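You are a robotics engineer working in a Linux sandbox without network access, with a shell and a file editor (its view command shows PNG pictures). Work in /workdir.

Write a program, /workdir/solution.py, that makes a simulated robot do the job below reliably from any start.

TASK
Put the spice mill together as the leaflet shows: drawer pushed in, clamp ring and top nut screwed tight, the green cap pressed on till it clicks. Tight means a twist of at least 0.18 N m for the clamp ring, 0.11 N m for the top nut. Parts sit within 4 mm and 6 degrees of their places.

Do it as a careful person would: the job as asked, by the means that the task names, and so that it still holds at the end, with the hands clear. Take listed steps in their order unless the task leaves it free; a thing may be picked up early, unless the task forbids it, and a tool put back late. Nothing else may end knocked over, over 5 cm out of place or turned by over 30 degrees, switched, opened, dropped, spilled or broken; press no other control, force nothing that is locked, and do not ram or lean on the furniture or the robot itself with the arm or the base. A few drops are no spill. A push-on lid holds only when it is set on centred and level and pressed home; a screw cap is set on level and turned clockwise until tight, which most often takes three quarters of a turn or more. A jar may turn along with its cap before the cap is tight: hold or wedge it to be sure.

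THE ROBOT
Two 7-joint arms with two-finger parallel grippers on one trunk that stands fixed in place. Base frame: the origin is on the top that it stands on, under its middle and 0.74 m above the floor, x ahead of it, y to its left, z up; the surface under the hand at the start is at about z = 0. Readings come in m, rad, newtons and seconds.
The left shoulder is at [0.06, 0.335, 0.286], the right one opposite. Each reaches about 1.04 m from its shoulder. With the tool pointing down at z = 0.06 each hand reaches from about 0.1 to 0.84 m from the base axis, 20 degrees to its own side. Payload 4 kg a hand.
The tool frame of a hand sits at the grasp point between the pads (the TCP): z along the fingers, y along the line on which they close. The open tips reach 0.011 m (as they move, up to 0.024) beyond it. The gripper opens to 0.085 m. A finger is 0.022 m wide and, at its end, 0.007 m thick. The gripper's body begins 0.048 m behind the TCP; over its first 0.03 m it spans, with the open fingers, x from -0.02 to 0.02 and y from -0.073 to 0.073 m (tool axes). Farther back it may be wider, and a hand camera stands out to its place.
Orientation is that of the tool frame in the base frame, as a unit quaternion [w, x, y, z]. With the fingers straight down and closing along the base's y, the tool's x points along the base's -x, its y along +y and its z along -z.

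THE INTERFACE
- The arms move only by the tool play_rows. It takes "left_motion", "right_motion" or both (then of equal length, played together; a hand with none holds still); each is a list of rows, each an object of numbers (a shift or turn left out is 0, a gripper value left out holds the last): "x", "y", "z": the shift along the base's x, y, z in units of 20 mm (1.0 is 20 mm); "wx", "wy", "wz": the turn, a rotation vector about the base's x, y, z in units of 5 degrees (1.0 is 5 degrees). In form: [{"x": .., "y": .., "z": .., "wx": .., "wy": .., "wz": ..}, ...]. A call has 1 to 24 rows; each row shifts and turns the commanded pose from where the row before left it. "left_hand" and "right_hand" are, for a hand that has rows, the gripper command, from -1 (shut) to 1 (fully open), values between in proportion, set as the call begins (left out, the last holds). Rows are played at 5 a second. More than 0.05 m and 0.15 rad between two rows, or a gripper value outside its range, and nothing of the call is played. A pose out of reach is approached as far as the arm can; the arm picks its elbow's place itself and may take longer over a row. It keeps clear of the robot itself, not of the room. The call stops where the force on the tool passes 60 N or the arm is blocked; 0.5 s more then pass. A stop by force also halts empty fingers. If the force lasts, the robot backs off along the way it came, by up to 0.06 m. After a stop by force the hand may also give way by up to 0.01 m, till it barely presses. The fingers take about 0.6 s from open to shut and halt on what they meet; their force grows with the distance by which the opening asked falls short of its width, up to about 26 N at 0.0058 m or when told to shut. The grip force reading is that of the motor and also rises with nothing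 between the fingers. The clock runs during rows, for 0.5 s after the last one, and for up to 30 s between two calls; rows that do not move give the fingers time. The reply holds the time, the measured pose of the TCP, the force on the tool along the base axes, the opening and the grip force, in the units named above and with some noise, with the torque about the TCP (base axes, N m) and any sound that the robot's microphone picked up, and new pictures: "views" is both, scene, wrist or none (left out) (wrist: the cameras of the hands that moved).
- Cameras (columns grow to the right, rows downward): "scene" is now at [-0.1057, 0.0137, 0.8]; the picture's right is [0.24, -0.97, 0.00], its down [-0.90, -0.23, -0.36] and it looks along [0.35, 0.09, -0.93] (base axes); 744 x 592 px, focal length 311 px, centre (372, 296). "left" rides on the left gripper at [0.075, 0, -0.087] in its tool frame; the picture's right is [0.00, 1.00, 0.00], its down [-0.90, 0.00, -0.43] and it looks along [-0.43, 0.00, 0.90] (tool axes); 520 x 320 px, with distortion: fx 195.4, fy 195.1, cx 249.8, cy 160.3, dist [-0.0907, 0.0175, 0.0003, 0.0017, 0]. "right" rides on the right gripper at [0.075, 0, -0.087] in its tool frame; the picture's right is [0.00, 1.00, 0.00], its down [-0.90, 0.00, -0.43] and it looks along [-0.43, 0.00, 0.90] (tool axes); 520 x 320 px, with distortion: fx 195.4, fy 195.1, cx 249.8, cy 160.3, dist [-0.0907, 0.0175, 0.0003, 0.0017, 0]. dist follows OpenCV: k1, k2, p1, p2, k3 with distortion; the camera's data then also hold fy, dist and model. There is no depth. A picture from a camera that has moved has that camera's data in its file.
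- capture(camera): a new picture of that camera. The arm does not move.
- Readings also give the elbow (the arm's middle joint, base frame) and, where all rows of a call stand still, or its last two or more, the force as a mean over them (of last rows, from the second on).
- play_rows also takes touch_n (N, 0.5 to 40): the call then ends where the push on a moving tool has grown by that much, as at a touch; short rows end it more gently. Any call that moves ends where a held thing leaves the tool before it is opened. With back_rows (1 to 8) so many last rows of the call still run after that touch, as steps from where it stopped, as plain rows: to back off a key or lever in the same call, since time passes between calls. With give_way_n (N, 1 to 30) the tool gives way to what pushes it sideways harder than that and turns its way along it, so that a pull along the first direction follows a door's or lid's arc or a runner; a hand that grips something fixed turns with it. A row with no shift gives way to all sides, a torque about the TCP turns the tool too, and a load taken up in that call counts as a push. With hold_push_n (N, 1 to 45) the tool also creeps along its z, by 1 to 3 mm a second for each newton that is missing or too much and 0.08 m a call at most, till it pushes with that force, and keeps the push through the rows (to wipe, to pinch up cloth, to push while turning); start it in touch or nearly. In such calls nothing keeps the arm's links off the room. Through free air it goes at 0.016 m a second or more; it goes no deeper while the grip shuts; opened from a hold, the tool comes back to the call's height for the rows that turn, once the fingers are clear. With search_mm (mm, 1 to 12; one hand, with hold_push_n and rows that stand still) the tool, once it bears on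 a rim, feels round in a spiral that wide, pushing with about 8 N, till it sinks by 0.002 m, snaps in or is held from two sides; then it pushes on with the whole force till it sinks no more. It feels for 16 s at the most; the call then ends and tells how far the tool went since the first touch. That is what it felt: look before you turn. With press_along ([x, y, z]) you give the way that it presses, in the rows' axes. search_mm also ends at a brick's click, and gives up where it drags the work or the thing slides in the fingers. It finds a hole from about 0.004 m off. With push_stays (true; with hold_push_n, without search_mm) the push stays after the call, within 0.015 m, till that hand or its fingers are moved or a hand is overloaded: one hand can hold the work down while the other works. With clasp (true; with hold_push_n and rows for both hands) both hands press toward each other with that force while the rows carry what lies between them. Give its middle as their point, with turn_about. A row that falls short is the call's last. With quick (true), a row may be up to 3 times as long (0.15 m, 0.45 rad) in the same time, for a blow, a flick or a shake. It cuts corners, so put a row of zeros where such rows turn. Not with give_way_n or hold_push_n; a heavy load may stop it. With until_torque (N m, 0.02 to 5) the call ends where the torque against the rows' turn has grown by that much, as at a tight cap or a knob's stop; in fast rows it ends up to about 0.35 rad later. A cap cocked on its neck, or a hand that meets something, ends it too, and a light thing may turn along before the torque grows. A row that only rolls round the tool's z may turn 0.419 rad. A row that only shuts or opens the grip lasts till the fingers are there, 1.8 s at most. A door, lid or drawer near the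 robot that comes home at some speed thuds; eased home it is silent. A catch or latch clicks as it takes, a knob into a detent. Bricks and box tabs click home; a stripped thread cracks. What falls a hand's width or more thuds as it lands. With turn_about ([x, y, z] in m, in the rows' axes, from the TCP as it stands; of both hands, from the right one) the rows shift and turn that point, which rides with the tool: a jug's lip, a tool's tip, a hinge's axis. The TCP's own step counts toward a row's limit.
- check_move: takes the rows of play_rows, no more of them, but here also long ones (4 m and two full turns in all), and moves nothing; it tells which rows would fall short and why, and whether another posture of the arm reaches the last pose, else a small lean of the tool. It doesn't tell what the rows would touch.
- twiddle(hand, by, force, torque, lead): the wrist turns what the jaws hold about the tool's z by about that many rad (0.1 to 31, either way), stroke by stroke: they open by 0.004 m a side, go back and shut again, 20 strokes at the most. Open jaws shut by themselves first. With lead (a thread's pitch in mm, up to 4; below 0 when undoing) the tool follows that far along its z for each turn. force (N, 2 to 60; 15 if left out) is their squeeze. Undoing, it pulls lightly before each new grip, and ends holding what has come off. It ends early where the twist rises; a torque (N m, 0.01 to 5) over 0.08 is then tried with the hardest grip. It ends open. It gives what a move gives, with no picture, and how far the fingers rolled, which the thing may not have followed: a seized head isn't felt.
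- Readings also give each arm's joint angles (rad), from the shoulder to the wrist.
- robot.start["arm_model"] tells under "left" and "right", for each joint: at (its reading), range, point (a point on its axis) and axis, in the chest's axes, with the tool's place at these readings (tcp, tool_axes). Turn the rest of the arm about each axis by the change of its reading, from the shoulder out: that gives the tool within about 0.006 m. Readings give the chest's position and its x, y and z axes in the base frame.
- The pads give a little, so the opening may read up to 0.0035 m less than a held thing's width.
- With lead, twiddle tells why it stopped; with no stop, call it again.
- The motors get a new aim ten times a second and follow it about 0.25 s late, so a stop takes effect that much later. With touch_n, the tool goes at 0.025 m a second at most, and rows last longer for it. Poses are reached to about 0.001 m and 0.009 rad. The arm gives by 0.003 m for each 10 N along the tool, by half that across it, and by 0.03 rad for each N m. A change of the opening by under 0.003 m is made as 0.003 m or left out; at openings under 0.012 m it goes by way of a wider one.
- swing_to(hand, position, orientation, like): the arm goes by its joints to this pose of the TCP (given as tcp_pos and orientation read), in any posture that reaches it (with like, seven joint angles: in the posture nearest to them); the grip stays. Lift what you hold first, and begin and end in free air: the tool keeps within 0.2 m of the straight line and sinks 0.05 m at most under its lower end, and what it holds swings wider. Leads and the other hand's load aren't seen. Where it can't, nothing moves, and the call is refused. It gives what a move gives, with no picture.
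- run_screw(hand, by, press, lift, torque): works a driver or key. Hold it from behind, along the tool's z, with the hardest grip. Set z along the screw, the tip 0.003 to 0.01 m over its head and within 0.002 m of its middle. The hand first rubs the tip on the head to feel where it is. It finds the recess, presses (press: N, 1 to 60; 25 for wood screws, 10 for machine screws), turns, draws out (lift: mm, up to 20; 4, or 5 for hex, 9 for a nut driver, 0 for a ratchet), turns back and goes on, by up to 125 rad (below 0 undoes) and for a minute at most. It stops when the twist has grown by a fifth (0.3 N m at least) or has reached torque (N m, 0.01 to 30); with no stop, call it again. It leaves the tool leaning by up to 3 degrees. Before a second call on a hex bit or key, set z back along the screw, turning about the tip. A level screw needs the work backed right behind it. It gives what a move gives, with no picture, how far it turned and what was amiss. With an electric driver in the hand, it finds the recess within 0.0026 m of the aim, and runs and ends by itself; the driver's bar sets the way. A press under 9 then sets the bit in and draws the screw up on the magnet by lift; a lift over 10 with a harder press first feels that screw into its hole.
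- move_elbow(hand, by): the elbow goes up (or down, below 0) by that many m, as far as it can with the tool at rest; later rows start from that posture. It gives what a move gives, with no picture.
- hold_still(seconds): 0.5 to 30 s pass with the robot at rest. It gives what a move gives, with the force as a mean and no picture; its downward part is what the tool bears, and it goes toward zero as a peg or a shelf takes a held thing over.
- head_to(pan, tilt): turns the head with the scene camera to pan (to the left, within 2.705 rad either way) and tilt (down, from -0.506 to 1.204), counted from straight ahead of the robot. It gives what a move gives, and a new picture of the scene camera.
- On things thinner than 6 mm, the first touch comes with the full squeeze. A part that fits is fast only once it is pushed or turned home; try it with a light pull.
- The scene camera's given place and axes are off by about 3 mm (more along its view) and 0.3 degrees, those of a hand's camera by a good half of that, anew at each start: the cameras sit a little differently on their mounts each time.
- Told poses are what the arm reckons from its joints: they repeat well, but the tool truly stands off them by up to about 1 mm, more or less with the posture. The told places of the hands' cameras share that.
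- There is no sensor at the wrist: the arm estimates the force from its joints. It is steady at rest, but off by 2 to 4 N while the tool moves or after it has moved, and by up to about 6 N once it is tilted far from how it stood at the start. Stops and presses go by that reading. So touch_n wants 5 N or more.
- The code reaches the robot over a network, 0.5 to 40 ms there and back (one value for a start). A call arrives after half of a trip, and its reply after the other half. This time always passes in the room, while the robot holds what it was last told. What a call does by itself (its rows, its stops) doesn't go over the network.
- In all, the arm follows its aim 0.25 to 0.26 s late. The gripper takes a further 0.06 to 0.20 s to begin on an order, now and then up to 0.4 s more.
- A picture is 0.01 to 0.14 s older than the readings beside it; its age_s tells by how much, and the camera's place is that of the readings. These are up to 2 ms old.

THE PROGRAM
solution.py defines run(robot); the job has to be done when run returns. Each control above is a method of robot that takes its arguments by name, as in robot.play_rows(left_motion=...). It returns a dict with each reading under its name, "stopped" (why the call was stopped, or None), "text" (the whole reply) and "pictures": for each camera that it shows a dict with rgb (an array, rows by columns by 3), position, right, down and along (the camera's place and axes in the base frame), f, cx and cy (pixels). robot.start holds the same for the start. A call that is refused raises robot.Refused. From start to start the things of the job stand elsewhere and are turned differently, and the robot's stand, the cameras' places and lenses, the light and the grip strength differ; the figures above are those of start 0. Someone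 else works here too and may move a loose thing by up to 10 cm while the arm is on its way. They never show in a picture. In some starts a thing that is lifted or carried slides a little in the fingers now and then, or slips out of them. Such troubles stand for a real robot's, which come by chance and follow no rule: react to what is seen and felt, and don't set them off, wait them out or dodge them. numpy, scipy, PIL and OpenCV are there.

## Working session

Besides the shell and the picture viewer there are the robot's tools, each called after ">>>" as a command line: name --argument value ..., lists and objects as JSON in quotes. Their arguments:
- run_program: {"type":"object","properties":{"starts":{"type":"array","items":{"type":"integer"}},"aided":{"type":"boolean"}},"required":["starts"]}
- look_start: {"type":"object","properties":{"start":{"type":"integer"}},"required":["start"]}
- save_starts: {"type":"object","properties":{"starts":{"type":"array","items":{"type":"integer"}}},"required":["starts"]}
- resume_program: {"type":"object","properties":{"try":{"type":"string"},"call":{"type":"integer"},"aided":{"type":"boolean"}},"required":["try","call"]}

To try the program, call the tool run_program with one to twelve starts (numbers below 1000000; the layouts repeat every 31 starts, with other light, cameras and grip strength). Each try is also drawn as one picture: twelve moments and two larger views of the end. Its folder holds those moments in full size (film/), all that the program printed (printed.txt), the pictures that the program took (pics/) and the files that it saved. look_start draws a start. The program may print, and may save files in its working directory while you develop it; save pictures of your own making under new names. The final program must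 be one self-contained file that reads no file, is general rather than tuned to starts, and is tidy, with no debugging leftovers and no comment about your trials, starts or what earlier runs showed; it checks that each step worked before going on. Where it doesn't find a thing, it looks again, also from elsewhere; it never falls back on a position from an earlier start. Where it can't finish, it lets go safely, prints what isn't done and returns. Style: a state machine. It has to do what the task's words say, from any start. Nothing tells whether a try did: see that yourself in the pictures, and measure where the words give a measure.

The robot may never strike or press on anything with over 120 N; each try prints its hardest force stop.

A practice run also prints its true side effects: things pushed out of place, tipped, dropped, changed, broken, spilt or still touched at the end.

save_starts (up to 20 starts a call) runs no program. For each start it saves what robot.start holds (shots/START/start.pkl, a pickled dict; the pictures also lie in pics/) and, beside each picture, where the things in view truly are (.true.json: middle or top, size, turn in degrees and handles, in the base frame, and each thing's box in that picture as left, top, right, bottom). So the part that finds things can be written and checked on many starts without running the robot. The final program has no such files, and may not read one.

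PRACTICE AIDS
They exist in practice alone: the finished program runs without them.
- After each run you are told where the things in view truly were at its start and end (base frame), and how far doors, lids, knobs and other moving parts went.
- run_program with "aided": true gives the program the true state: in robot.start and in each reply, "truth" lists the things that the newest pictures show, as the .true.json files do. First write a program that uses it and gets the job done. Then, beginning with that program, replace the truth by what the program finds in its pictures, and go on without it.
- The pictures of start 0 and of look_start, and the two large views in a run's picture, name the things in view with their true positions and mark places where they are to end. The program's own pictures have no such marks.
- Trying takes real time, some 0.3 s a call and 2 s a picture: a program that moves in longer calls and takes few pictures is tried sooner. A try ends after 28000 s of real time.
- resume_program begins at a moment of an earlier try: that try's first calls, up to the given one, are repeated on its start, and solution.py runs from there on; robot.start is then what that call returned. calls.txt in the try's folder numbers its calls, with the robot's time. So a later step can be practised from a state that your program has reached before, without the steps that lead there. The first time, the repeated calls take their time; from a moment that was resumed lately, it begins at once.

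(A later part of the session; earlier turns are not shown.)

View /workdir/runs/002_start1/pics/000_scene.png

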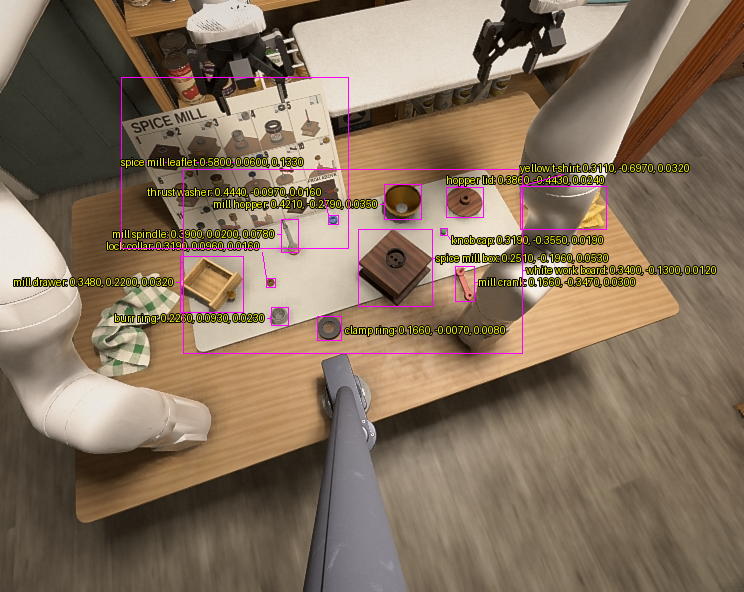

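```bash
cd /workdir; cat > tab.py <<'E'
import json,glob,sys,collections
D=collections.defaultdict(dict)
for s in sorted(int(x.split('/')[1]) for x in glob.glob('shots/*')):
    for c in ['scene','left','right']:
        for t in json.load(open(f'shots/{s}/pics/000_{c}.true.json'))['things']:
            D[t['name']][s]=t
for n,d in D.items():
    print('==',n)
    for s,t in d.items():
        print(s,{k:v for k,v in t.items() if k not in('name','box')})
E
python3 tab.py | sed "s/'centre': //;s/'size': //;s/'foot_top_z'/z/" 
```

```text
== spice mill box
0 {[0.162, 0.051, 0.049], [0.128, 0.128, 0.082], 'yaw': -30.0, 'tilt': 6, z: [0.0, 0.099]}
1 {[0.251, -0.196, 0.053], [0.128, 0.128, 0.082], 'yaw': 30.0, 'tilt': 0, z: [0.012, 0.094]}
2 {[0.278, 0.064, 0.053], [0.128, 0.128, 0.082], 'yaw': 92.0, 'tilt': 0, z: [0.012, 0.094]}
3 {[0.243, 0.124, 0.053], [0.128, 0.128, 0.082], 'yaw': -166.0, 'tilt': 0, z: [0.012, 0.094]}
4 {[0.204, 0.043, 0.053], [0.128, 0.128, 0.082], 'yaw': -13.0, 'tilt': 0, z: [0.012, 0.094]}
5 {[0.328, 0.116, 0.053], [0.128, 0.128, 0.082], 'yaw': -99.0, 'tilt': 0, z: [0.012, 0.094]}
6 {[0.246, 0.157, 0.053], [0.128, 0.128, 0.082], 'yaw': 60.0, 'tilt': 0, z: [0.012, 0.094]}
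7 {[0.308, 0.111, 0.053], [0.128, 0.128, 0.082], 'yaw': -144.0, 'tilt': 0, z: [0.012, 0.094]}
8 {[0.188, 0.053, 0.053], [0.128, 0.128, 0.082], 'yaw': -16.0, 'tilt': 0, z: [0.012, 0.094]}
9 {[0.345, 0.163, 0.053], [0.128, 0.128, 0.082], 'yaw': -20.0, 'tilt': 0, z: [0.012, 0.094]}
10 {[0.311, 0.1, 0.053], [0.128, 0.128, 0.082], 'yaw': 92.0, 'tilt': 0, z: [0.012, 0.094]}
11 {[0.307, 0.215, 0.053], [0.128, 0.128, 0.082], 'yaw': 9.0, 'tilt': 0, z: [0.012, 0.094]}
12 {[0.169, -0.046, 0.053], [0.128, 0.128, 0.082], 'yaw': -2.0, 'tilt': 0, z: [0.012, 0.094]}
13 {[0.191, 0.119, 0.052], [0.128, 0.128, 0.082], 'yaw': 66.0, 'tilt': 8, z: [0.0, 0.104]}
14 {[0.162, 0.14, 0.049], [0.128, 0.128, 0.082], 'yaw': 91.0, 'tilt': 7, z: [0.0, 0.097]}
15 {[0.306, 0.095, 0.053], [0.128, 0.128, 0.082], 'yaw': 175.0, 'tilt': 0, z: [0.012, 0.094]}
== mill drawer
0 {[0.386, 0.408, 0.032], [0.098, 0.121, 0.04], 'yaw': 101.0, 'tilt': 0, z: [0.012, 0.052]}
1 {[0.348, 0.22, 0.032], [0.098, 0.121, 0.04], 'yaw': -49.0, 'tilt': 0, z: [0.012, 0.052]}
2 {[0.314, 0.461, 0.032], [0.098, 0.121, 0.04], 'yaw': -17.0, 'tilt': 0, z: [0.012, 0.052]}
3 {[0.271, 0.439, 0.032], [0.098, 0.121, 0.04], 'yaw': -89.0, 'tilt': 0, z: [0.012, 0.052]}
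4 {[0.296, 0.401, 0.032], [0.098, 0.121, 0.04], 'yaw': -86.0, 'tilt': 0, z: [0.012, 0.052]}
5 {[0.315, 0.52, 0.032], [0.098, 0.121, 0.04], 'yaw': -73.0, 'tilt': 0, z: [0.012, 0.052]}
6 {[0.296, 0.483, 0.032], [0.098, 0.121, 0.04], 'yaw': 104.0, 'tilt': 0, z: [0.012, 0.052]}
7 {[0.246, 0.526, 0.032], [0.098, 0.121, 0.04], 'yaw': -59.0, 'tilt': 0, z: [0.012, 0.052]}
8 {[0.211, 0.419, 0.032], [0.098, 0.121, 0.04], 'yaw': -7.0, 'tilt': 0, z: [0.012, 0.052]}
9 {[0.33, 0.484, 0.032], [0.098, 0.121, 0.04], 'yaw': 92.0, 'tilt': 0, z: [0.012, 0.052]}
10 {[0.375, 0.387, 0.032], [0.098, 0.121, 0.04], 'yaw': 22.0, 'tilt': 0, z: [0.012, 0.052]}
11 {[0.319, 0.487, 0.032], [0.098, 0.121, 0.04], 'yaw': 88.0, 'tilt': 0, z: [0.012, 0.052]}
12 {[0.312, 0.378, 0.032], [0.098, 0.121, 0.04], 'yaw': -118.0, 'tilt': 0, z: [0.012, 0.052]}
13 {[0.341, 0.484, 0.032], [0.098, 0.121, 0.04], 'yaw': -114.0, 'tilt': 0, z: [0.012, 0.052]}
14 {[0.25, 0.373, 0.032], [0.098, 0.121, 0.04], 'yaw': -119.0, 'tilt': 0, z: [0.012, 0.052]}
15 {[0.335, 0.449, 0.032], [0.098, 0.121, 0.04], 'yaw': 71.0, 'tilt': 0, z: [0.012, 0.052]}
== burr ring
0 {[0.27, 0.29, 0.023], [0.036, 0.036, 0.022], 'yaw': -90.0, 'tilt': 0, z: [0.012, 0.034]}
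1 {[0.226, 0.093, 0.023], [0.036, 0.036, 0.022], 'yaw': -70.0, 'tilt': 0, z: [0.012, 0.034]}
2 {[0.22, 0.34, 0.023], [0.036, 0.036, 0.022], 'yaw': -90.0, 'tilt': 0, z: [0.012, 0.034]}
3 {[0.286, 0.339, 0.023], [0.036, 0.036, 0.022], 'yaw': -111.0, 'tilt': 0, z: [0.012, 0.034]}
4 {[0.267, 0.273, 0.023], [0.036, 0.036, 0.022], 'yaw': -177.0, 'tilt': 0, z: [0.012, 0.034]}
5 {[0.234, 0.381, 0.023], [0.036, 0.036, 0.022], 'yaw': -67.0, 'tilt': 0, z: [0.012, 0.034]}
6 {[0.291, 0.381, 0.023], [0.036, 0.036, 0.022], 'yaw': -76.0, 'tilt': 0, z: [0.012, 0.034]}
7 {[0.27, 0.39, 0.023], [0.036, 0.036, 0.022], 'yaw': -90.0, 'tilt': 0, z: [0.012, 0.034]}
8 {[0.182, 0.309, 0.023], [0.036, 0.036, 0.022], 'yaw': -149.0, 'tilt': 0, z: [0.012, 0.034]}
9 {[0.284, 0.35, 0.023], [0.036, 0.036, 0.022], 'yaw': 43.0, 'tilt': 0, z: [0.012, 0.034]}
10 {[0.22, 0.309, 0.023], [0.036, 0.036, 0.022], 'yaw': 34.0, 'tilt': 0, z: [0.012, 0.034]}
11 {[0.348, 0.397, 0.023], [0.036, 0.036, 0.022], 'yaw': 104.0, 'tilt': 0, z: [0.012, 0.034]}
12 {[0.153, 0.246, 0.023], [0.036, 0.036, 0.022], 'yaw': 126.0, 'tilt': 0, z: [0.012, 0.034]}
13 {[0.189, 0.405, 0.018], [0.036, 0.036, 0.022], 'yaw': 65.0, 'tilt': 29, z: [-0.003, 0.04]}
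14 {[0.213, 0.251, 0.023], [0.036, 0.036, 0.022], 'yaw': 66.0, 'tilt': 0, z: [0.012, 0.034]}
15 {[0.197, 0.346, 0.023], [0.036, 0.036, 0.022], 'yaw': -154.0, 'tilt': 0, z: [0.012, 0.034]}
== mill spindle
0 {[0.39, 0.22, 0.078], [0.023, 0.023, 0.131], 'yaw': -90.0, 'tilt': 0, z: [0.012, 0.143]}
1 {[0.39, 0.02, 0.078], [0.023, 0.023, 0.131], 'yaw': -90.0, 'tilt': 0, z: [0.012, 0.143]}
2 {[0.34, 0.27, 0.078], [0.023, 0.023, 0.131], 'yaw': -90.0, 'tilt': 0, z: [0.012, 0.143]}
3 {[0.39, 0.27, 0.078], [0.023, 0.023, 0.131], 'yaw': -90.0, 'tilt': 0, z: [0.012, 0.143]}
4 {[0.39, 0.22, 0.078], [0.023, 0.023, 0.131], 'yaw': -90.0, 'tilt': 0, z: [0.012, 0.143]}
5 {[0.39, 0.32, 0.078], [0.023, 0.023, 0.131], 'yaw': -90.0, 'tilt': 0, z: [0.012, 0.143]}
6 {[0.39, 0.32, 0.078], [0.023, 0.023, 0.131], 'yaw': -90.0, 'tilt': 0, z: [0.012, 0.143]}
7 {[0.39, 0.32, 0.078], [0.023, 0.023, 0.131], 'yaw': -90.0, 'tilt': 0, z: [0.012, 0.143]}
8 {[0.34, 0.22, 0.078], [0.023, 0.023, 0.131], 'yaw': -90.0, 'tilt': 0, z: [0.012, 0.143]}
9 {[0.39, 0.27, 0.078], [0.023, 0.023, 0.131], 'yaw': -90.0, 'tilt': 0, z: [0.012, 0.143]}
10 {[0.39, 0.22, 0.078], [0.023, 0.023, 0.131], 'yaw': -90.0, 'tilt': 0, z: [0.012, 0.143]}
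11 {[0.39, 0.32, 0.078], [0.023, 0.023, 0.131], 'yaw': -90.0, 'tilt': 0, z: [0.012, 0.143]}
12 {[0.34, 0.17, 0.078], [0.023, 0.023, 0.131], 'yaw': -90.0, 'tilt': 0, z: [0.012, 0.143]}
13 {[0.39, 0.32, 0.078], [0.023, 0.023, 0.131], 'yaw': -90.0, 'tilt': 0, z: [0.012, 0.143]}
14 {[0.39, 0.17, 0.078], [0.023, 0.023, 0.131], 'yaw': -90.0, 'tilt': 0, z: [0.012, 0.143]}
15 {[0.34, 0.27, 0.078], [0.023, 0.023, 0.131], 'yaw': -90.0, 'tilt': 0, z: [0.012, 0.143]}
== mill hopper
0 {[0.495, -0.066, 0.031], [0.094, 0.093, 0.046], 'yaw': -64.0, 'tilt': 18, z: [-0.01, 0.072]}
1 {[0.421, -0.279, 0.035], [0.094, 0.093, 0.046], 'yaw': 123.0, 'tilt': 0, z: [0.012, 0.058]}
2 {[0.45, -0.11, 0.03], [0.094, 0.093, 0.046], 'yaw': 51.0, 'tilt': 16, z: [-0.009, 0.07]}
3 {[0.501, -0.048, 0.03], [0.094, 0.093, 0.046], 'yaw': 171.0, 'tilt': 15, z: [-0.006, 0.066]}
4 {[0.419, -0.146, 0.035], [0.094, 0.093, 0.046], 'yaw': -123.0, 'tilt': 0, z: [0.012, 0.058]}
5 {[0.5, -0.017, 0.03], [0.094, 0.093, 0.046], 'yaw': 114.0, 'tilt': 16, z: [-0.008, 0.069]}
6 {[0.493, -0.029, 0.032], [0.094, 0.093, 0.046], 'yaw': -148.0, 'tilt': 20, z: [-0.011, 0.075]}
7 {[0.467, -0.034, 0.035], [0.094, 0.093, 0.046], 'yaw': -176.0, 'tilt': 0, z: [0.012, 0.058]}
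8 {[0.401, -0.156, 0.035], [0.094, 0.093, 0.046], 'yaw': -104.0, 'tilt': 0, z: [0.012, 0.058]}
9 {[0.474, -0.098, 0.035], [0.094, 0.093, 0.046], 'yaw': 119.0, 'tilt': 0, z: [0.012, 0.058]}
10 {[0.459, -0.171, 0.035], [0.094, 0.093, 0.046], 'yaw': -78.0, 'tilt': 0, z: [0.012, 0.058]}
11 {[0.496, 0.044, 0.031], [0.094, 0.093, 0.046], 'yaw': -61.0, 'tilt': 18, z: [-0.01, 0.072]}
12 {[0.37, -0.195, 0.035], [0.094, 0.093, 0.046], 'yaw': -74.0, 'tilt': 0, z: [0.012, 0.058]}
13 {[0.505, -0.055, 0.03], [0.094, 0.093, 0.046], 'yaw': 174.0, 'tilt': 14, z: [-0.005, 0.064]}
14 {[0.404, -0.178, 0.035], [0.094, 0.093, 0.046], 'yaw': -29.0, 'tilt': 0, z: [0.012, 0.058]}
15 {[0.44, -0.175, 0.033], [0.094, 0.093, 0.046], 'yaw': 179.0, 'tilt': 22, z: [-0.006, 0.072]}
== hopper lid
0 {[0.365, -0.298, 0.024], [0.096, 0.096, 0.024], 'yaw': -90.0, 'tilt': 0, z: [0.012, 0.036]}
1 {[0.386, -0.443, 0.024], [0.096, 0.096, 0.024], 'yaw': 109.0, 'tilt': 0, z: [0.012, 0.036]}
2 {[0.315, -0.248, 0.024], [0.096, 0.096, 0.024], 'yaw': -90.0, 'tilt': 0, z: [0.012, 0.036]}
3 {[0.372, -0.277, 0.024], [0.096, 0.096, 0.024], 'yaw': 87.0, 'tilt': 0, z: [0.012, 0.036]}
4 {[0.364, -0.316, 0.024], [0.096, 0.096, 0.024], 'yaw': -55.0, 'tilt': 0, z: [0.012, 0.036]}
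5 {[0.365, -0.198, 0.024], [0.096, 0.096, 0.024], 'yaw': -90.0, 'tilt': 0, z: [0.012, 0.036]}
6 {[0.365, -0.198, 0.024], [0.096, 0.096, 0.024], 'yaw': -90.0, 'tilt': 0, z: [0.012, 0.036]}
7 {[0.365, -0.198, 0.024], [0.096, 0.096, 0.024], 'yaw': -90.0, 'tilt': 0, z: [0.012, 0.036]}
8 {[0.315, -0.298, 0.024], [0.096, 0.096, 0.024], 'yaw': -90.0, 'tilt': 0, z: [0.012, 0.036]}
9 {[0.365, -0.248, 0.024], [0.096, 0.096, 0.024], 'yaw': -90.0, 'tilt': 0, z: [0.012, 0.036]}
10 {[0.365, -0.298, 0.024], [0.096, 0.096, 0.024], 'yaw': -90.0, 'tilt': 0, z: [0.012, 0.036]}
11 {[0.367, -0.217, 0.024], [0.096, 0.096, 0.024], 'yaw': 119.0, 'tilt': 0, z: [0.012, 0.036]}
12 {[0.327, -0.369, 0.024], [0.096, 0.096, 0.024], 'yaw': -162.0, 'tilt': 0, z: [0.012, 0.036]}
13 {[0.351, 0.051, 0.024], [0.096, 0.096, 0.024], 'yaw': -6.0, 'tilt': 0, z: [0.012, 0.036]}
14 {[0.365, -0.348, 0.024], [0.096, 0.096, 0.024], 'yaw': -90.0, 'tilt': 0, z: [0.012, 0.036]}
15 {[0.315, -0.248, 0.024], [0.096, 0.096, 0.024], 'yaw': -90.0, 'tilt': 0, z: [0.012, 0.036]}
== thrust washer
0 {[0.373, 0.276, 0.016], [0.024, 0.024, 0.008], 'yaw': -100.0, 'tilt': 0, z: [0.012, 0.02]}
1 {[0.444, -0.097, 0.016], [0.024, 0.024, 0.008], 'yaw': -12.0, 'tilt': 0, z: [0.012, 0.02]}
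2 {[0.388, 0.129, 0.016], [0.024, 0.024, 0.008], 'yaw': -49.0, 'tilt': 0, z: [0.012, 0.02]}
3 {[0.452, 0.335, 0.016], [0.024, 0.024, 0.008], 'yaw': 97.0, 'tilt': 0, z: [0.012, 0.02]}
4 {[0.448, 0.2, 0.016], [0.024, 0.024, 0.008], 'yaw': 50.0, 'tilt': 0, z: [0.012, 0.02]}
5 {[0.381, 0.393, 0.016], [0.024, 0.024, 0.008], 'yaw': 149.0, 'tilt': 0, z: [0.012, 0.02]}
6 {[0.456, 0.138, 0.016], [0.024, 0.024, 0.008], 'yaw': -101.0, 'tilt': 0, z: [0.012, 0.02]}
7 {[0.455, 0.321, 0.016], [0.024, 0.024, 0.008], 'yaw': 176.0, 'tilt': 0, z: [0.012, 0.02]}
8 {[0.337, 0.145, 0.016], [0.024, 0.024, 0.008], 'yaw': 175.0, 'tilt': 0, z: [0.012, 0.02]}
9 {[0.448, 0.351, 0.016], [0.024, 0.024, 0.008], 'yaw': 119.0, 'tilt': 0, z: [0.012, 0.02]}
10 {[0.446, 0.282, 0.016], [0.024, 0.024, 0.008], 'yaw': 127.0, 'tilt': 0, z: [0.012, 0.02]}
11 {[0.417, 0.254, 0.016], [0.024, 0.024, 0.008], 'yaw': 28.0, 'tilt': 0, z: [0.012, 0.02]}
12 {[0.339, 0.015, 0.016], [0.024, 0.024, 0.008], 'yaw': 69.0, 'tilt': 0, z: [0.012, 0.02]}
13 {[0.383, 0.389, 0.016], [0.024, 0.024, 0.008], 'yaw': 79.0, 'tilt': 0, z: [0.012, 0.02]}
14 {[0.451, 0.101, 0.016], [0.024, 0.024, 0.008], 'yaw': 16.0, 'tilt': 0, z: [0.012, 0.02]}
15 {[0.376, 0.326, 0.016], [0.024, 0.024, 0.008], 'yaw': -64.0, 'tilt': 0, z: [0.012, 0.02]}
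== mill crank
0 {[0.167, -0.216, 0.023], [0.083, 0.023, 0.046], 'yaw': -114.0, 'tilt': 0, z: [0.0, 0.046]}
1 {[0.166, -0.347, 0.03], [0.083, 0.023, 0.046], 'yaw': 0.0, 'tilt': 10, z: [0.0, 0.059]}
2 {[0.215, -0.122, 0.035], [0.083, 0.023, 0.046], 'yaw': 28.0, 'tilt': 0, z: [0.012, 0.058]}
3 {[0.253, -0.217, 0.035], [0.083, 0.023, 0.046], 'yaw': 76.0, 'tilt': 0, z: [0.012, 0.058]}
4 {[0.155, -0.236, 0.023], [0.083, 0.023, 0.046], 'yaw': 48.0, 'tilt': 0, z: [0.0, 0.046]}
5 {[0.242, -0.133, 0.035], [0.083, 0.023, 0.046], 'yaw': 94.0, 'tilt': 0, z: [0.012, 0.058]}
6 {[0.24, -0.011, 0.035], [0.083, 0.023, 0.046], 'yaw': 20.0, 'tilt': 0, z: [0.012, 0.058]}
7 {[0.168, -0.042, 0.03], [0.083, 0.023, 0.046], 'yaw': -177.0, 'tilt': 10, z: [0.0, 0.06]}
8 {[0.226, -0.129, 0.035], [0.083, 0.023, 0.046], 'yaw': -113.0, 'tilt': 0, z: [0.012, 0.058]}
9 {[0.181, -0.203, 0.031], [0.083, 0.023, 0.046], 'yaw': 2.0, 'tilt': 12, z: [0.0, 0.063]}
10 {[0.256, -0.201, 0.035], [0.083, 0.023, 0.046], 'yaw': 175.0, 'tilt': 0, z: [0.012, 0.058]}
11 {[0.231, -0.016, 0.035], [0.083, 0.023, 0.046], 'yaw': -65.0, 'tilt': 0, z: [0.012, 0.058]}
12 {[0.205, -0.399, 0.035], [0.083, 0.023, 0.046], 'yaw': 89.0, 'tilt': 0, z: [0.012, 0.058]}
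13 {[0.201, -0.12, 0.035], [0.083, 0.023, 0.046], 'yaw': -2.0, 'tilt': 0, z: [0.012, 0.058]}
14 {[0.182, -0.38, 0.023], [0.083, 0.023, 0.046], 'yaw': 113.0, 'tilt': 0, z: [0.0, 0.046]}
15 {[0.161, -0.297, 0.035], [0.083, 0.023, 0.046], 'yaw': -15.0, 'tilt': 0, z: [0.012, 0.058]}
== lock collar
0 {[0.322, 0.277, 0.016], [0.02, 0.02, 0.008], 'yaw': -84.0, 'tilt': 0, z: [0.012, 0.02]}
1 {[0.319, 0.096, 0.016], [0.02, 0.02, 0.008], 'yaw': 51.0, 'tilt': 0, z: [0.012, 0.02]}
2 {[0.292, 0.355, 0.016], [0.02, 0.02, 0.008], 'yaw': 44.0, 'tilt': 0, z: [0.012, 0.02]}
3 {[0.213, 0.333, 0.016], [0.02, 0.02, 0.008], 'yaw': -154.0, 'tilt': 0, z: [0.012, 0.02]}
4 {[0.181, 0.293, 0.004], [0.02, 0.02, 0.008], 'yaw': 91.0, 'tilt': 0, z: [0.0, 0.008]}
5 {[0.34, 0.39, 0.016], [0.02, 0.02, 0.008], 'yaw': -90.0, 'tilt': 0, z: [0.012, 0.02]}
6 {[0.22, 0.393, 0.016], [0.02, 0.02, 0.008], 'yaw': 136.0, 'tilt': 0, z: [0.012, 0.02]}
7 {[0.181, 0.41, 0.004], [0.02, 0.02, 0.008], 'yaw': -135.0, 'tilt': 0, z: [0.0, 0.008]}
8 {[0.263, 0.276, 0.016], [0.02, 0.02, 0.008], 'yaw': 76.0, 'tilt': 0, z: [0.012, 0.02]}
9 {[0.364, 0.337, 0.016], [0.02, 0.02, 0.008], 'yaw': -56.0, 'tilt': 0, z: [0.012, 0.02]}
10 {[0.34, 0.29, 0.016], [0.02, 0.02, 0.008], 'yaw': -90.0, 'tilt': 0, z: [0.012, 0.02]}
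11 {[0.207, 0.384, 0.016], [0.02, 0.02, 0.008], 'yaw': -155.0, 'tilt': 0, z: [0.012, 0.02]}
12 {[0.207, 0.237, 0.016], [0.02, 0.02, 0.008], 'yaw': 149.0, 'tilt': 0, z: [0.012, 0.02]}
13 {[0.321, 0.375, 0.016], [0.02, 0.02, 0.008], 'yaw': -179.0, 'tilt': 0, z: [0.012, 0.02]}
14 {[0.346, 0.221, 0.016], [0.02, 0.02, 0.008], 'yaw': -123.0, 'tilt': 0, z: [0.012, 0.02]}
15 {[0.286, 0.356, 0.016], [0.02, 0.02, 0.008], 'yaw': 129.0, 'tilt': 0, z: [0.012, 0.02]}
== crank knob
0 {[0.277, -0.343, 0.025], [0.026, 0.026, 0.026], 'yaw': 23.0, 'tilt': 0, z: [0.012, 0.038]}
1 {[0.225, -0.54, 0.025], [0.026, 0.026, 0.026], 'yaw': -134.0, 'tilt': 0, z: [0.012, 0.038]}
2 {[0.207, -0.331, 0.013], [0.026, 0.026, 0.026], 'yaw': -5.0, 'tilt': 90, z: [-0.003, 0.029]}
3 {[0.153, -0.075, 0.013], [0.026, 0.026, 0.026], 'yaw': -20.0, 'tilt': 0, z: [0.0, 0.026]}
4 {[0.209, -0.146, 0.025], [0.026, 0.026, 0.026], 'yaw': 74.0, 'tilt': 0, z: [0.012, 0.038]}
5 {[0.218, -0.286, 0.013], [0.026, 0.026, 0.026], 'yaw': 3.0, 'tilt': 90, z: [-0.006, 0.031]}
6 {[0.255, -0.27, 0.013], [0.026, 0.026, 0.026], 'yaw': 32.0, 'tilt': 0, z: [0.0, 0.026]}
7 {[0.17, -0.122, 0.013], [0.026, 0.026, 0.026], 'yaw': -114.0, 'tilt': 0, z: [0.0, 0.026]}
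8 {[0.152, -0.269, 0.025], [0.026, 0.026, 0.026], 'yaw': 31.0, 'tilt': 0, z: [0.012, 0.038]}
9 {[0.169, -0.163, 0.013], [0.026, 0.026, 0.026], 'yaw': -12.0, 'tilt': 0, z: [0.0, 0.026]}
10 {[0.15, -0.108, 0.013], [0.026, 0.026, 0.026], 'yaw': 73.0, 'tilt': 0, z: [0.0, 0.026]}
11 {[0.222, -0.227, 0.025], [0.026, 0.026, 0.026], 'yaw': -145.0, 'tilt': 0, z: [0.012, 0.038]}
12 {[0.255, -0.259, 0.025], [0.026, 0.026, 0.026], 'yaw': 149.0, 'tilt': 0, z: [0.012, 0.038]}
13 {[0.288, -0.133, 0.025], [0.026, 0.026, 0.026], 'yaw': 177.0, 'tilt': 0, z: [0.012, 0.038]}
14 {[0.29, -0.225, 0.025], [0.026, 0.026, 0.026], 'yaw': 149.0, 'tilt': 0, z: [0.012, 0.038]}
15 {[0.161, -0.203, 0.025], [0.026, 0.026, 0.026], 'yaw': 5.0, 'tilt': 0, z: [0.012, 0.038]}
== clamp ring
0 {[0.341, 0.036, 0.02], [0.054, 0.054, 0.016], 'yaw': -147.0, 'tilt': 0, z: [0.012, 0.028]}
1 {[0.166, -0.007, 0.008], [0.054, 0.054, 0.016], 'yaw': 150.0, 'tilt': 0, z: [0.0, 0.016]}
2 {[0.16, 0.086, 0.02], [0.054, 0.054, 0.016], 'yaw': -159.0, 'tilt': 0, z: [0.012, 0.028]}
3 {[0.152, 0.251, 0.008], [0.054, 0.054, 0.016], 'yaw': 32.0, 'tilt': 0, z: [0.0, 0.016]}
4 {[0.181, 0.204, 0.015], [0.054, 0.054, 0.016], 'yaw': -48.0, 'tilt': 16, z: [-0.003, 0.033]}
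5 {[0.308, 0.328, 0.02], [0.054, 0.054, 0.016], 'yaw': 88.0, 'tilt': 0, z: [0.012, 0.028]}
6 {[0.28, 0.305, 0.02], [0.054, 0.054, 0.016], 'yaw': -90.0, 'tilt': 0, z: [0.012, 0.028]}
7 {[0.206, 0.293, 0.02], [0.054, 0.054, 0.016], 'yaw': -60.0, 'tilt': 0, z: [0.012, 0.028]}
8 {[0.16, 0.204, 0.02], [0.054, 0.054, 0.016], 'yaw': -15.0, 'tilt': 0, z: [0.012, 0.028]}
9 {[0.175, 0.128, 0.014], [0.054, 0.054, 0.016], 'yaw': -12.0, 'tilt': 14, z: [-0.001, 0.029]}
10 {[0.165, 0.183, 0.008], [0.054, 0.054, 0.016], 'yaw': 162.0, 'tilt': 0, z: [0.0, 0.016]}
11 {[0.159, 0.152, 0.008], [0.054, 0.054, 0.016], 'yaw': 35.0, 'tilt': 0, z: [0.0, 0.016]}
12 {[0.284, 0.083, 0.02], [0.054, 0.054, 0.016], 'yaw': 118.0, 'tilt': 0, z: [0.012, 0.028]}
13 {[0.321, 0.311, 0.02], [0.054, 0.054, 0.016], 'yaw': 127.0, 'tilt': 0, z: [0.012, 0.028]}
14 {[0.151, -0.028, 0.008], [0.054, 0.054, 0.016], 'yaw': 149.0, 'tilt': 0, z: [0.0, 0.016]}
15 {[0.174, 0.173, 0.02], [0.054, 0.054, 0.016], 'yaw': 139.0, 'tilt': 0, z: [0.012, 0.028]}
== top nut
0 {[0.293, -0.131, 0.021], [0.028, 0.028, 0.017], 'yaw': -63.0, 'tilt': 0, z: [0.012, 0.029]}
2 {[0.139, -0.272, 0.014], [0.028, 0.028, 0.017], 'yaw': 89.0, 'tilt': 90, z: [-0.003, 0.03]}
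3 {[0.267, -0.115, 0.021], [0.028, 0.028, 0.017], 'yaw': -111.0, 'tilt': 0, z: [0.012, 0.029]}
4 {[0.257, -0.334, 0.021], [0.028, 0.028, 0.017], 'yaw': -11.0, 'tilt': 0, z: [0.012, 0.029]}
5 {[0.188, -0.069, 0.015], [0.028, 0.028, 0.017], 'yaw': -85.0, 'tilt': 33, z: [-0.001, 0.03]}
6 {[0.154, -0.062, 0.009], [0.028, 0.028, 0.017], 'yaw': -170.0, 'tilt': 0, z: [0.0, 0.017]}
7 {[0.258, -0.213, 0.021], [0.028, 0.028, 0.017], 'yaw': -110.0, 'tilt': 0, z: [0.012, 0.029]}
8 {[0.269, -0.205, 0.021], [0.028, 0.028, 0.017], 'yaw': -15.0, 'tilt': 0, z: [0.012, 0.029]}
9 {[0.251, -0.114, 0.021], [0.028, 0.028, 0.017], 'yaw': -126.0, 'tilt': 0, z: [0.012, 0.029]}
10 {[0.288, -0.148, 0.021], [0.028, 0.028, 0.017], 'yaw': -17.0, 'tilt': 0, z: [0.012, 0.029]}
11 {[0.256, -0.131, 0.021], [0.028, 0.028, 0.017], 'yaw': -139.0, 'tilt': 0, z: [0.012, 0.029]}
13 {[0.294, -0.228, 0.021], [0.028, 0.028, 0.017], 'yaw': -3.0, 'tilt': 0, z: [0.012, 0.029]}
14 {[0.287, -0.382, 0.021], [0.028, 0.028, 0.017], 'yaw': 78.0, 'tilt': 0, z: [0.012, 0.029]}
15 {[0.095, -0.204, 0.009], [0.028, 0.028, 0.017], 'yaw': 69.0, 'tilt': 0, z: [0.0, 0.017]}
== knob cap
0 {[0.167, -0.113, 0.007], [0.016, 0.016, 0.013], 'yaw': 119.0, 'tilt': 180, z: [0.0, 0.013]}
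1 {[0.319, -0.355, 0.019], [0.016, 0.016, 0.013], 'yaw': -114.0, 'tilt': 0, z: [0.012, 0.025]}
2 {[0.1, -0.105, 0.007], [0.016, 0.016, 0.013], 'yaw': 36.0, 'tilt': 0, z: [0.0, 0.013]}
3 {[0.247, -0.288, 0.019], [0.016, 0.016, 0.013], 'yaw': -41.0, 'tilt': 0, z: [0.012, 0.025]}
4 {[0.135, -0.124, 0.007], [0.016, 0.016, 0.013], 'yaw': -76.0, 'tilt': 0, z: [0.0, 0.013]}
5 {[0.181, -0.171, 0.007], [0.016, 0.016, 0.013], 'yaw': 110.0, 'tilt': 0, z: [0.0, 0.013]}
6 {[0.191, -0.245, 0.007], [0.016, 0.016, 0.013], 'yaw': 28.0, 'tilt': 0, z: [0.0, 0.013]}
7 {[0.222, -0.158, 0.019], [0.016, 0.016, 0.013], 'yaw': 131.0, 'tilt': 0, z: [0.012, 0.025]}
8 {[0.054, -0.135, 0.007], [0.016, 0.016, 0.013], 'yaw': 86.0, 'tilt': 0, z: [0.0, 0.013]}
9 {[0.264, -0.264, 0.019], [0.016, 0.016, 0.013], 'yaw': 53.0, 'tilt': 0, z: [0.012, 0.025]}
10 {[0.245, -0.313, 0.019], [0.016, 0.016, 0.013], 'yaw': -169.0, 'tilt': 0, z: [0.012, 0.025]}
11 {[0.201, -0.12, 0.019], [0.016, 0.016, 0.013], 'yaw': 7.0, 'tilt': 0, z: [0.012, 0.025]}
12 {[0.141, -0.207, 0.008], [0.016, 0.016, 0.013], 'yaw': -90.0, 'tilt': 90, z: [-0.002, 0.017]}
13 {[0.163, -0.216, 0.008], [0.016, 0.016, 0.013], 'yaw': 80.0, 'tilt': 134, z: [-0.003, 0.019]}
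14 {[0.203, -0.186, 0.019], [0.016, 0.016, 0.013], 'yaw': -102.0, 'tilt': 0, z: [0.012, 0.025]}
15 {[0.248, -0.077, 0.019], [0.016, 0.016, 0.013], 'yaw': 80.0, 'tilt': 0, z: [0.012, 0.025]}
== spice mill leaflet
0 {[0.58, 0.26, 0.133], [0.42, 0.193, 0.265], 'yaw': -90.0, 'tilt': 0, z: [0.0, 0.265]}
1 {[0.58, 0.06, 0.133], [0.42, 0.193, 0.265], 'yaw': -90.0, 'tilt': 0, z: [0.0, 0.265]}
2 {[0.53, 0.31, 0.133], [0.42, 0.193, 0.265], 'yaw': -90.0, 'tilt': 0, z: [0.0, 0.265]}
3 {[0.58, 0.31, 0.133], [0.42, 0.193, 0.265], 'yaw': -90.0, 'tilt': 0, z: [0.0, 0.265]}
4 {[0.58, 0.26, 0.133], [0.42, 0.193, 0.265], 'yaw': -90.0, 'tilt': 0, z: [0.0, 0.265]}
5 {[0.58, 0.36, 0.133], [0.42, 0.193, 0.265], 'yaw': -90.0, 'tilt': 0, z: [0.0, 0.265]}
6 {[0.58, 0.36, 0.133], [0.42, 0.193, 0.265], 'yaw': -90.0, 'tilt': 0, z: [0.0, 0.265]}
7 {[0.58, 0.36, 0.133], [0.42, 0.193, 0.265], 'yaw': -90.0, 'tilt': 0, z: [0.0, 0.265]}
8 {[0.53, 0.26, 0.133], [0.42, 0.193, 0.265], 'yaw': -90.0, 'tilt': 0, z: [0.0, 0.265]}
9 {[0.58, 0.31, 0.133], [0.42, 0.193, 0.265], 'yaw': -90.0, 'tilt': 0, z: [0.0, 0.265]}
10 {[0.58, 0.26, 0.133], [0.42, 0.193, 0.265], 'yaw': -90.0, 'tilt': 0, z: [0.0, 0.265]}
11 {[0.58, 0.36, 0.133], [0.42, 0.193, 0.265], 'yaw': -90.0, 'tilt': 0, z: [0.0, 0.265]}
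12 {[0.53, 0.21, 0.133], [0.42, 0.193, 0.265], 'yaw': -90.0, 'tilt': 0, z: [0.0, 0.265]}
13 {[0.58, 0.36, 0.133], [0.42, 0.193, 0.265], 'yaw': -90.0, 'tilt': 0, z: [0.0, 0.265]}
14 {[0.58, 0.21, 0.133], [0.42, 0.193, 0.265], 'yaw': -90.0, 'tilt': 0, z: [0.0, 0.265]}
15 {[0.53, 0.31, 0.133], [0.42, 0.193, 0.265], 'yaw': -90.0, 'tilt': 0, z: [0.0, 0.265]}
== white work board
0 {[0.34, 0.07, 0.012], [0.84, 0.28, 0.023], 'yaw': -90.0, 'tilt': 0, z: [0.0, 0.023]}
1 {[0.34, -0.13, 0.012], [0.84, 0.28, 0.023], 'yaw': -90.0, 'tilt': 0, z: [0.0, 0.023]}
2 {[0.29, 0.12, 0.012], [0.84, 0.28, 0.023], 'yaw': -90.0, 'tilt': 0, z: [0.0, 0.023]}
3 {[0.34, 0.12, 0.012], [0.84, 0.28, 0.023], 'yaw': -90.0, 'tilt': 0, z: [0.0, 0.023]}
4 {[0.34, 0.07, 0.012], [0.84, 0.28, 0.023], 'yaw': -90.0, 'tilt': 0, z: [0.0, 0.023]}
5 {[0.34, 0.17, 0.012], [0.84, 0.28, 0.023], 'yaw': -90.0, 'tilt': 0, z: [0.0, 0.023]}
6 {[0.34, 0.17, 0.012], [0.84, 0.28, 0.023], 'yaw': -90.0, 'tilt': 0, z: [0.0, 0.023]}
7 {[0.34, 0.17, 0.012], [0.84, 0.28, 0.023], 'yaw': -90.0, 'tilt': 0, z: [0.0, 0.023]}
8 {[0.29, 0.07, 0.012], [0.84, 0.28, 0.023], 'yaw': -90.0, 'tilt': 0, z: [0.0, 0.023]}
9 {[0.34, 0.12, 0.012], [0.84, 0.28, 0.023], 'yaw': -90.0, 'tilt': 0, z: [0.0, 0.023]}
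10 {[0.34, 0.07, 0.012], [0.84, 0.28, 0.023], 'yaw': -90.0, 'tilt': 0, z: [0.0, 0.023]}
11 {[0.34, 0.17, 0.012], [0.84, 0.28, 0.023], 'yaw': -90.0, 'tilt': 0, z: [0.0, 0.023]}
12 {[0.29, 0.02, 0.012], [0.84, 0.28, 0.023], 'yaw': -90.0, 'tilt': 0, z: [0.0, 0.023]}
13 {[0.34, 0.17, 0.012], [0.84, 0.28, 0.023], 'yaw': -90.0, 'tilt': 0, z: [0.0, 0.023]}
14 {[0.34, 0.02, 0.012], [0.84, 0.28, 0.023], 'yaw': -90.0, 'tilt': 0, z: [0.0, 0.023]}
15 {[0.29, 0.12, 0.012], [0.84, 0.28, 0.023], 'yaw': -90.0, 'tilt': 0, z: [0.0, 0.023]}
== yellow t-shirt
1 {[0.311, -0.697, 0.032], 'corners': [[0.26, -0.798, 0.004], [0.428, -0.65, 0.008], [0.355, -0.598, 0.002], [0.211, -0.768, 0.004]], 'top_z': 0.111, 'own_corners': [[0.315, -0.776, 0.001], [0.307, -0.704, 0.001], [0.409, -0.648, 0.001], [0.234, -0.752, 0.001]], 'lies_open': 0.2, 'neck': [0.333, -0.613, 0.005]}
2 {[0.26, -0.447, 0.032], 'corners': [[0.209, -0.548, 0.004], [0.378, -0.4, 0.008], [0.305, -0.348, 0.002], [0.161, -0.518, 0.004]], 'top_z': 0.111, 'own_corners': [[0.265, -0.526, 0.001], [0.256, -0.454, 0.001], [0.359, -0.398, 0.001], [0.184, -0.502, 0.001]], 'lies_open': 0.2, 'neck': [0.283, -0.363, 0.005]}
5 {[0.31, -0.397, 0.032], 'corners': [[0.259, -0.498, 0.004], [0.428, -0.35, 0.008], [0.355, -0.298, 0.002], [0.211, -0.468, 0.004]], 'top_z': 0.111, 'own_corners': [[0.315, -0.476, 0.001], [0.306, -0.404, 0.001], [0.409, -0.348, 0.001], [0.234, -0.452, 0.001]], 'lies_open': 0.2, 'neck': [0.333, -0.313, 0.005]}
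6 {[0.311, -0.397, 0.032], 'corners': [[0.26, -0.498, 0.004], [0.428, -0.35, 0.008], [0.355, -0.298, 0.002], [0.211, -0.468, 0.004]], 'top_z': 0.111, 'own_corners': [[0.315, -0.476, 0.001], [0.307, -0.404, 0.001], [0.409, -0.348, 0.001], [0.234, -0.452, 0.001]], 'lies_open': 0.2, 'neck': [0.333, -0.313, 0.005]}
12 {[0.26, -0.547, 0.032], 'corners': [[0.209, -0.648, 0.004], [0.378, -0.5, 0.008], [0.305, -0.448, 0.002], [0.161, -0.618, 0.004]], 'top_z': 0.111, 'own_corners': [[0.265, -0.626, 0.001], [0.256, -0.554, 0.001], [0.359, -0.498, 0.001], [0.184, -0.602, 0.001]], 'lies_open': 0.2, 'neck': [0.283, -0.463, 0.005]}
13 {[0.31, -0.397, 0.032], 'corners': [[0.259, -0.498, 0.004], [0.428, -0.35, 0.008], [0.355, -0.298, 0.002], [0.211, -0.468, 0.004]], 'top_z': 0.111, 'own_corners': [[0.315, -0.476, 0.001], [0.306, -0.404, 0.001], [0.409, -0.348, 0.001], [0.234, -0.452, 0.001]], 'lies_open': 0.2, 'neck': [0.333, -0.313, 0.005]}
== checked towel
3 {[0.325, 0.67, 0.024], 'corners': [[0.359, 0.562, 0.002], [0.455, 0.647, 0.003], [0.222, 0.757, 0.005], [0.208, 0.647, 0.01]], 'top_z': 0.084, 'own_corners': [[0.222, 0.757, 0.005], [0.299, 0.677, 0.001], [0.443, 0.678, 0.001], [0.359, 0.562, 0.002]], 'lies_open': 0.16}
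4 {[0.325, 0.62, 0.024], 'corners': [[0.359, 0.512, 0.002], [0.455, 0.597, 0.003], [0.222, 0.707, 0.005], [0.208, 0.597, 0.01]], 'top_z': 0.084, 'own_corners': [[0.222, 0.707, 0.005], [0.299, 0.627, 0.001], [0.443, 0.628, 0.001], [0.359, 0.512, 0.002]], 'lies_open': 0.16}
15 {[0.275, 0.67, 0.024], 'corners': [[0.309, 0.562, 0.002], [0.405, 0.647, 0.003], [0.172, 0.757, 0.005], [0.158, 0.647, 0.01]], 'top_z': 0.084, 'own_corners': [[0.172, 0.757, 0.005], [0.249, 0.677, 0.001], [0.393, 0.678, 0.001], [0.309, 0.562, 0.002]], 'lies_open': 0.16}
== ironing board
12 {[0.82, -0.499, -0.301], [1.251, 0.38, 0.881], 'yaw': -90.0, 'tilt': 0, z: [-0.742, 0.139], 'handles': [[0.634, -0.499, 0.124]]}
```

```bash
cd /workdir; python3 -c "
from PIL import Image
ims=[Image.open(f'shots/{s}/pics/000_scene.png').crop((100,40,660,400)) for s in range(12)]
W=Image.new('RGB',(560*3,360*4))
for i,m in enumerate(ims): W.paste(m,((i%3)*560,(i//3)*360))
W.save('pics/all.png')
"; python3 -c "
import numpy,scipy,cv2,PIL;print(numpy.__version__,scipy.__version__,cv2.__version__,PIL.__version__)"; which gcc g++ cc clang; python3 -c "import torch" ; python3 -c "import mujoco"; python3 -c "import sklearn"; python3 -c "import matplotlib"
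```

```text
2.3.5 1.16.1 4.12.0 12.3.0which: no gcc in (/usr/local/sbin:/usr/local/bin:/usr/sbin:/usr/bin:/sbin:/bin)
which: no g++ in (/usr/local/sbin:/usr/local/bin:/usr/sbin:/usr/bin:/sbin:/bin)
which: no cc in (/usr/local/sbin:/usr/local/bin:/usr/sbin:/usr/bin:/sbin:/bin)
which: no clang in (/usr/local/sbin:/usr/local/bin:/usr/sbin:/usr/bin:/sbin:/bin)
Traceback (most recent call last):
  File "<string>", line 1, in <module>
    import torch
ModuleNotFoundError: No module named 'torch'
Traceback (most recent call last):
  File "<string>", line 1, in <module>
    import sklearn
ModuleNotFoundError: No module named 'sklearn'
Traceback (most recent call last):
  File "<string>", line 1, in <module>
    import matplotlib
ModuleNotFoundError: No module named 'matplotlib'
```

View /workdir/pics/all.png

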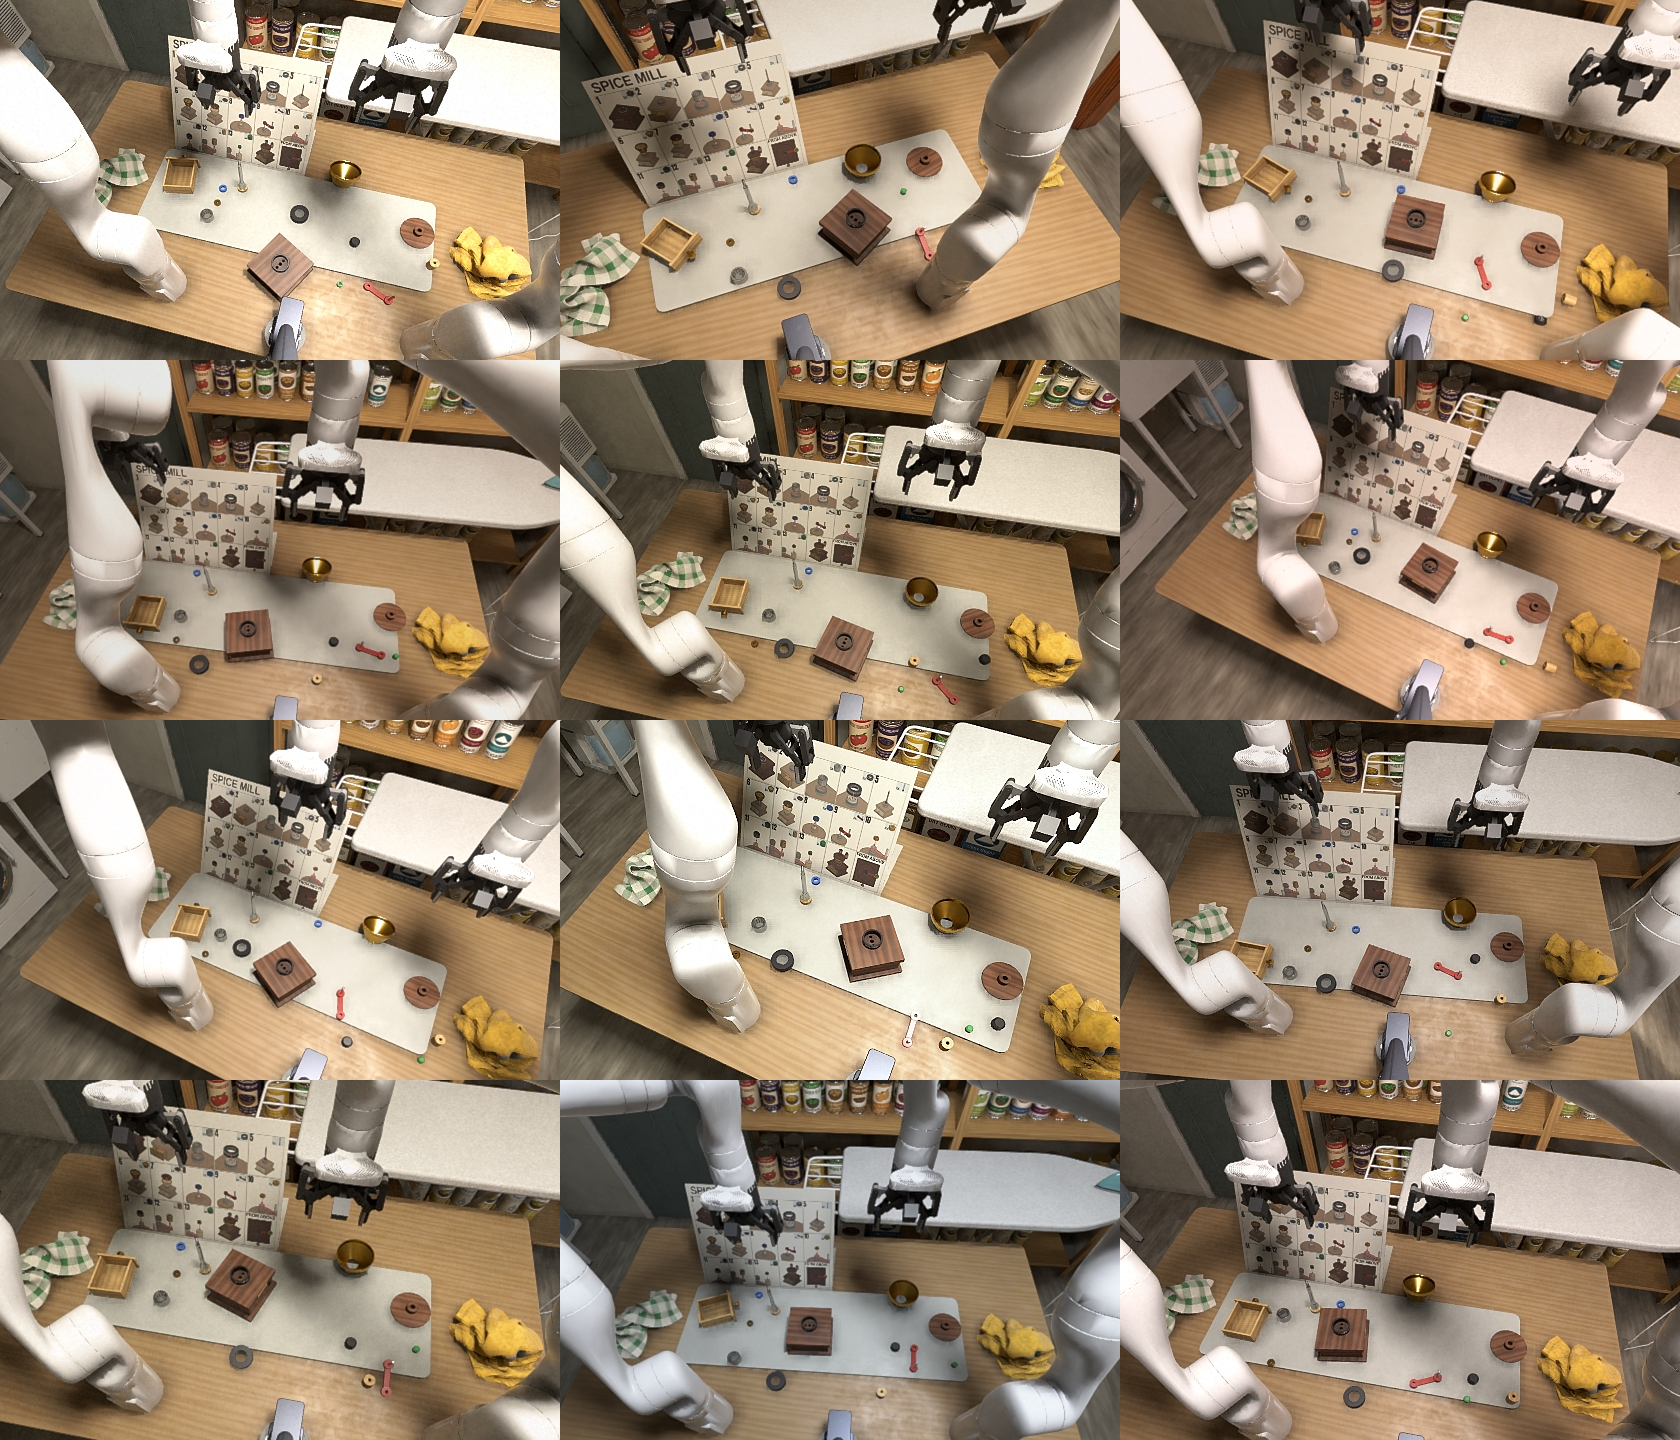

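```bash
cd /workdir; cat > lib0.py <<'E'
import numpy as np, pickle, os, time
from scipy.spatial.transform import Rotation as Rot
def q2R(q): return Rot.from_quat([q[1],q[2],q[3],q[0]]).as_matrix()
def R2q(R):
    q=Rot.from_matrix(R).as_quat(); return [float(q[3]),float(q[0]),float(q[1]),float(q[2])]
def rv(v): return Rot.from_rotvec(np.asarray(v,float)).as_matrix()
def Rz(d): return rv([0,0,np.radians(d)])
def Ry(d): return rv([0,np.radians(d),0])
def Rx(d): return rv([np.radians(d),0,0])
R0=np.diag([-1.,1,-1])
CAM=np.array([0.075,0,-0.087])
class B:
    def __init__(s,robot):
        s.r=robot; s.o=robot.start; s.n=0
    def pose(s,h): return np.array(s.o[h+'_tcp_pos']),q2R(s.o[h+'_orientation'])
    def rows(s,dp,dw,n):
        d=np.asarray(dp)/n/0.02; w=np.asarray(dw)/n/np.radians(5)
        return [dict(x=float(d[0]),y=float(d[1]),z=float(d[2]),wx=float(w[0]),wy=float(w[1]),wz=float(w[2]))]*n
    def play(s,h,rows,grip=None,**k):
        a={h+'_motion':rows}
        if grip is not None: a[h+'_hand']=float(np.clip(grip/0.085*2-1,-1,1))
        s.o=s.r.play_rows(**a,**k)
        if s.o['stopped']: print('STOP',s.o['stopped'])
        return s.o
    def move(s,h,p=None,R=None,grip=None,step=0.04,astep=0.14,**k):
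        p0,Rc=s.pose(h)
        dp=np.zeros(3) if p is None else np.asarray(p)-p0
        dw=np.zeros(3) if R is None else Rot.from_matrix(R@Rc.T).as_rotvec()
        n=int(max(1,np.ceil(np.linalg.norm(dp)/step),np.ceil(np.linalg.norm(dw)/astep)))
        rows=s.rows(dp,dw,n)
        for i in range(0,n,24):
            s.play(h,rows[i:i+24],grip,**k)
            if s.o['stopped']: break
        return s.o
    def snap(s,c,name=None):
        o=s.r.capture(camera=c); p=o['pictures'][c]
        if name: pickle.dump((p,{k:v for k,v in o.items() if k!='pictures'}),open(name+'.pkl','wb'))
        return p
    def show(s,h,tag=''):
        o=s.o
        print(tag,'t',o['time'],o[h+'_tcp_pos'],o[h+'_orientation'],'F',o[h+'_contact_force'],'M',o[h+'_moment'],'op',o[h+'_opening'],o[h+'_finger_force'],'q',o[h+'_joint angles'])
E
cat > ex1.py <<'E'
def run(robot):
    print(os.getcwd(), os.listdir('.'), [x for x in dir(robot) if not x.startswith('_')])
    b=B(robot); h='left'
    b.move('right',[0.3,-0.3,0.35])
    R=Ry(-30)@R0
    def cam_at(c,R): 
        b.move(h,np.array(c)-R@CAM,R); b.show(h)
    cam_at([0.30,0.26,0.32],R); b.snap(h,'a0')
    print(b.o['text'])
    cam_at([0.36,0.26,0.32],R); b.snap(h,'a1')
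    cam_at([0.36,0.36,0.32],R); b.snap(h,'a2')
    cam_at([0.36,0.16,0.32],R); b.snap(h,'a3')
E
cat lib0.py ex1.py > solution.py
```

```text
(no output)
```

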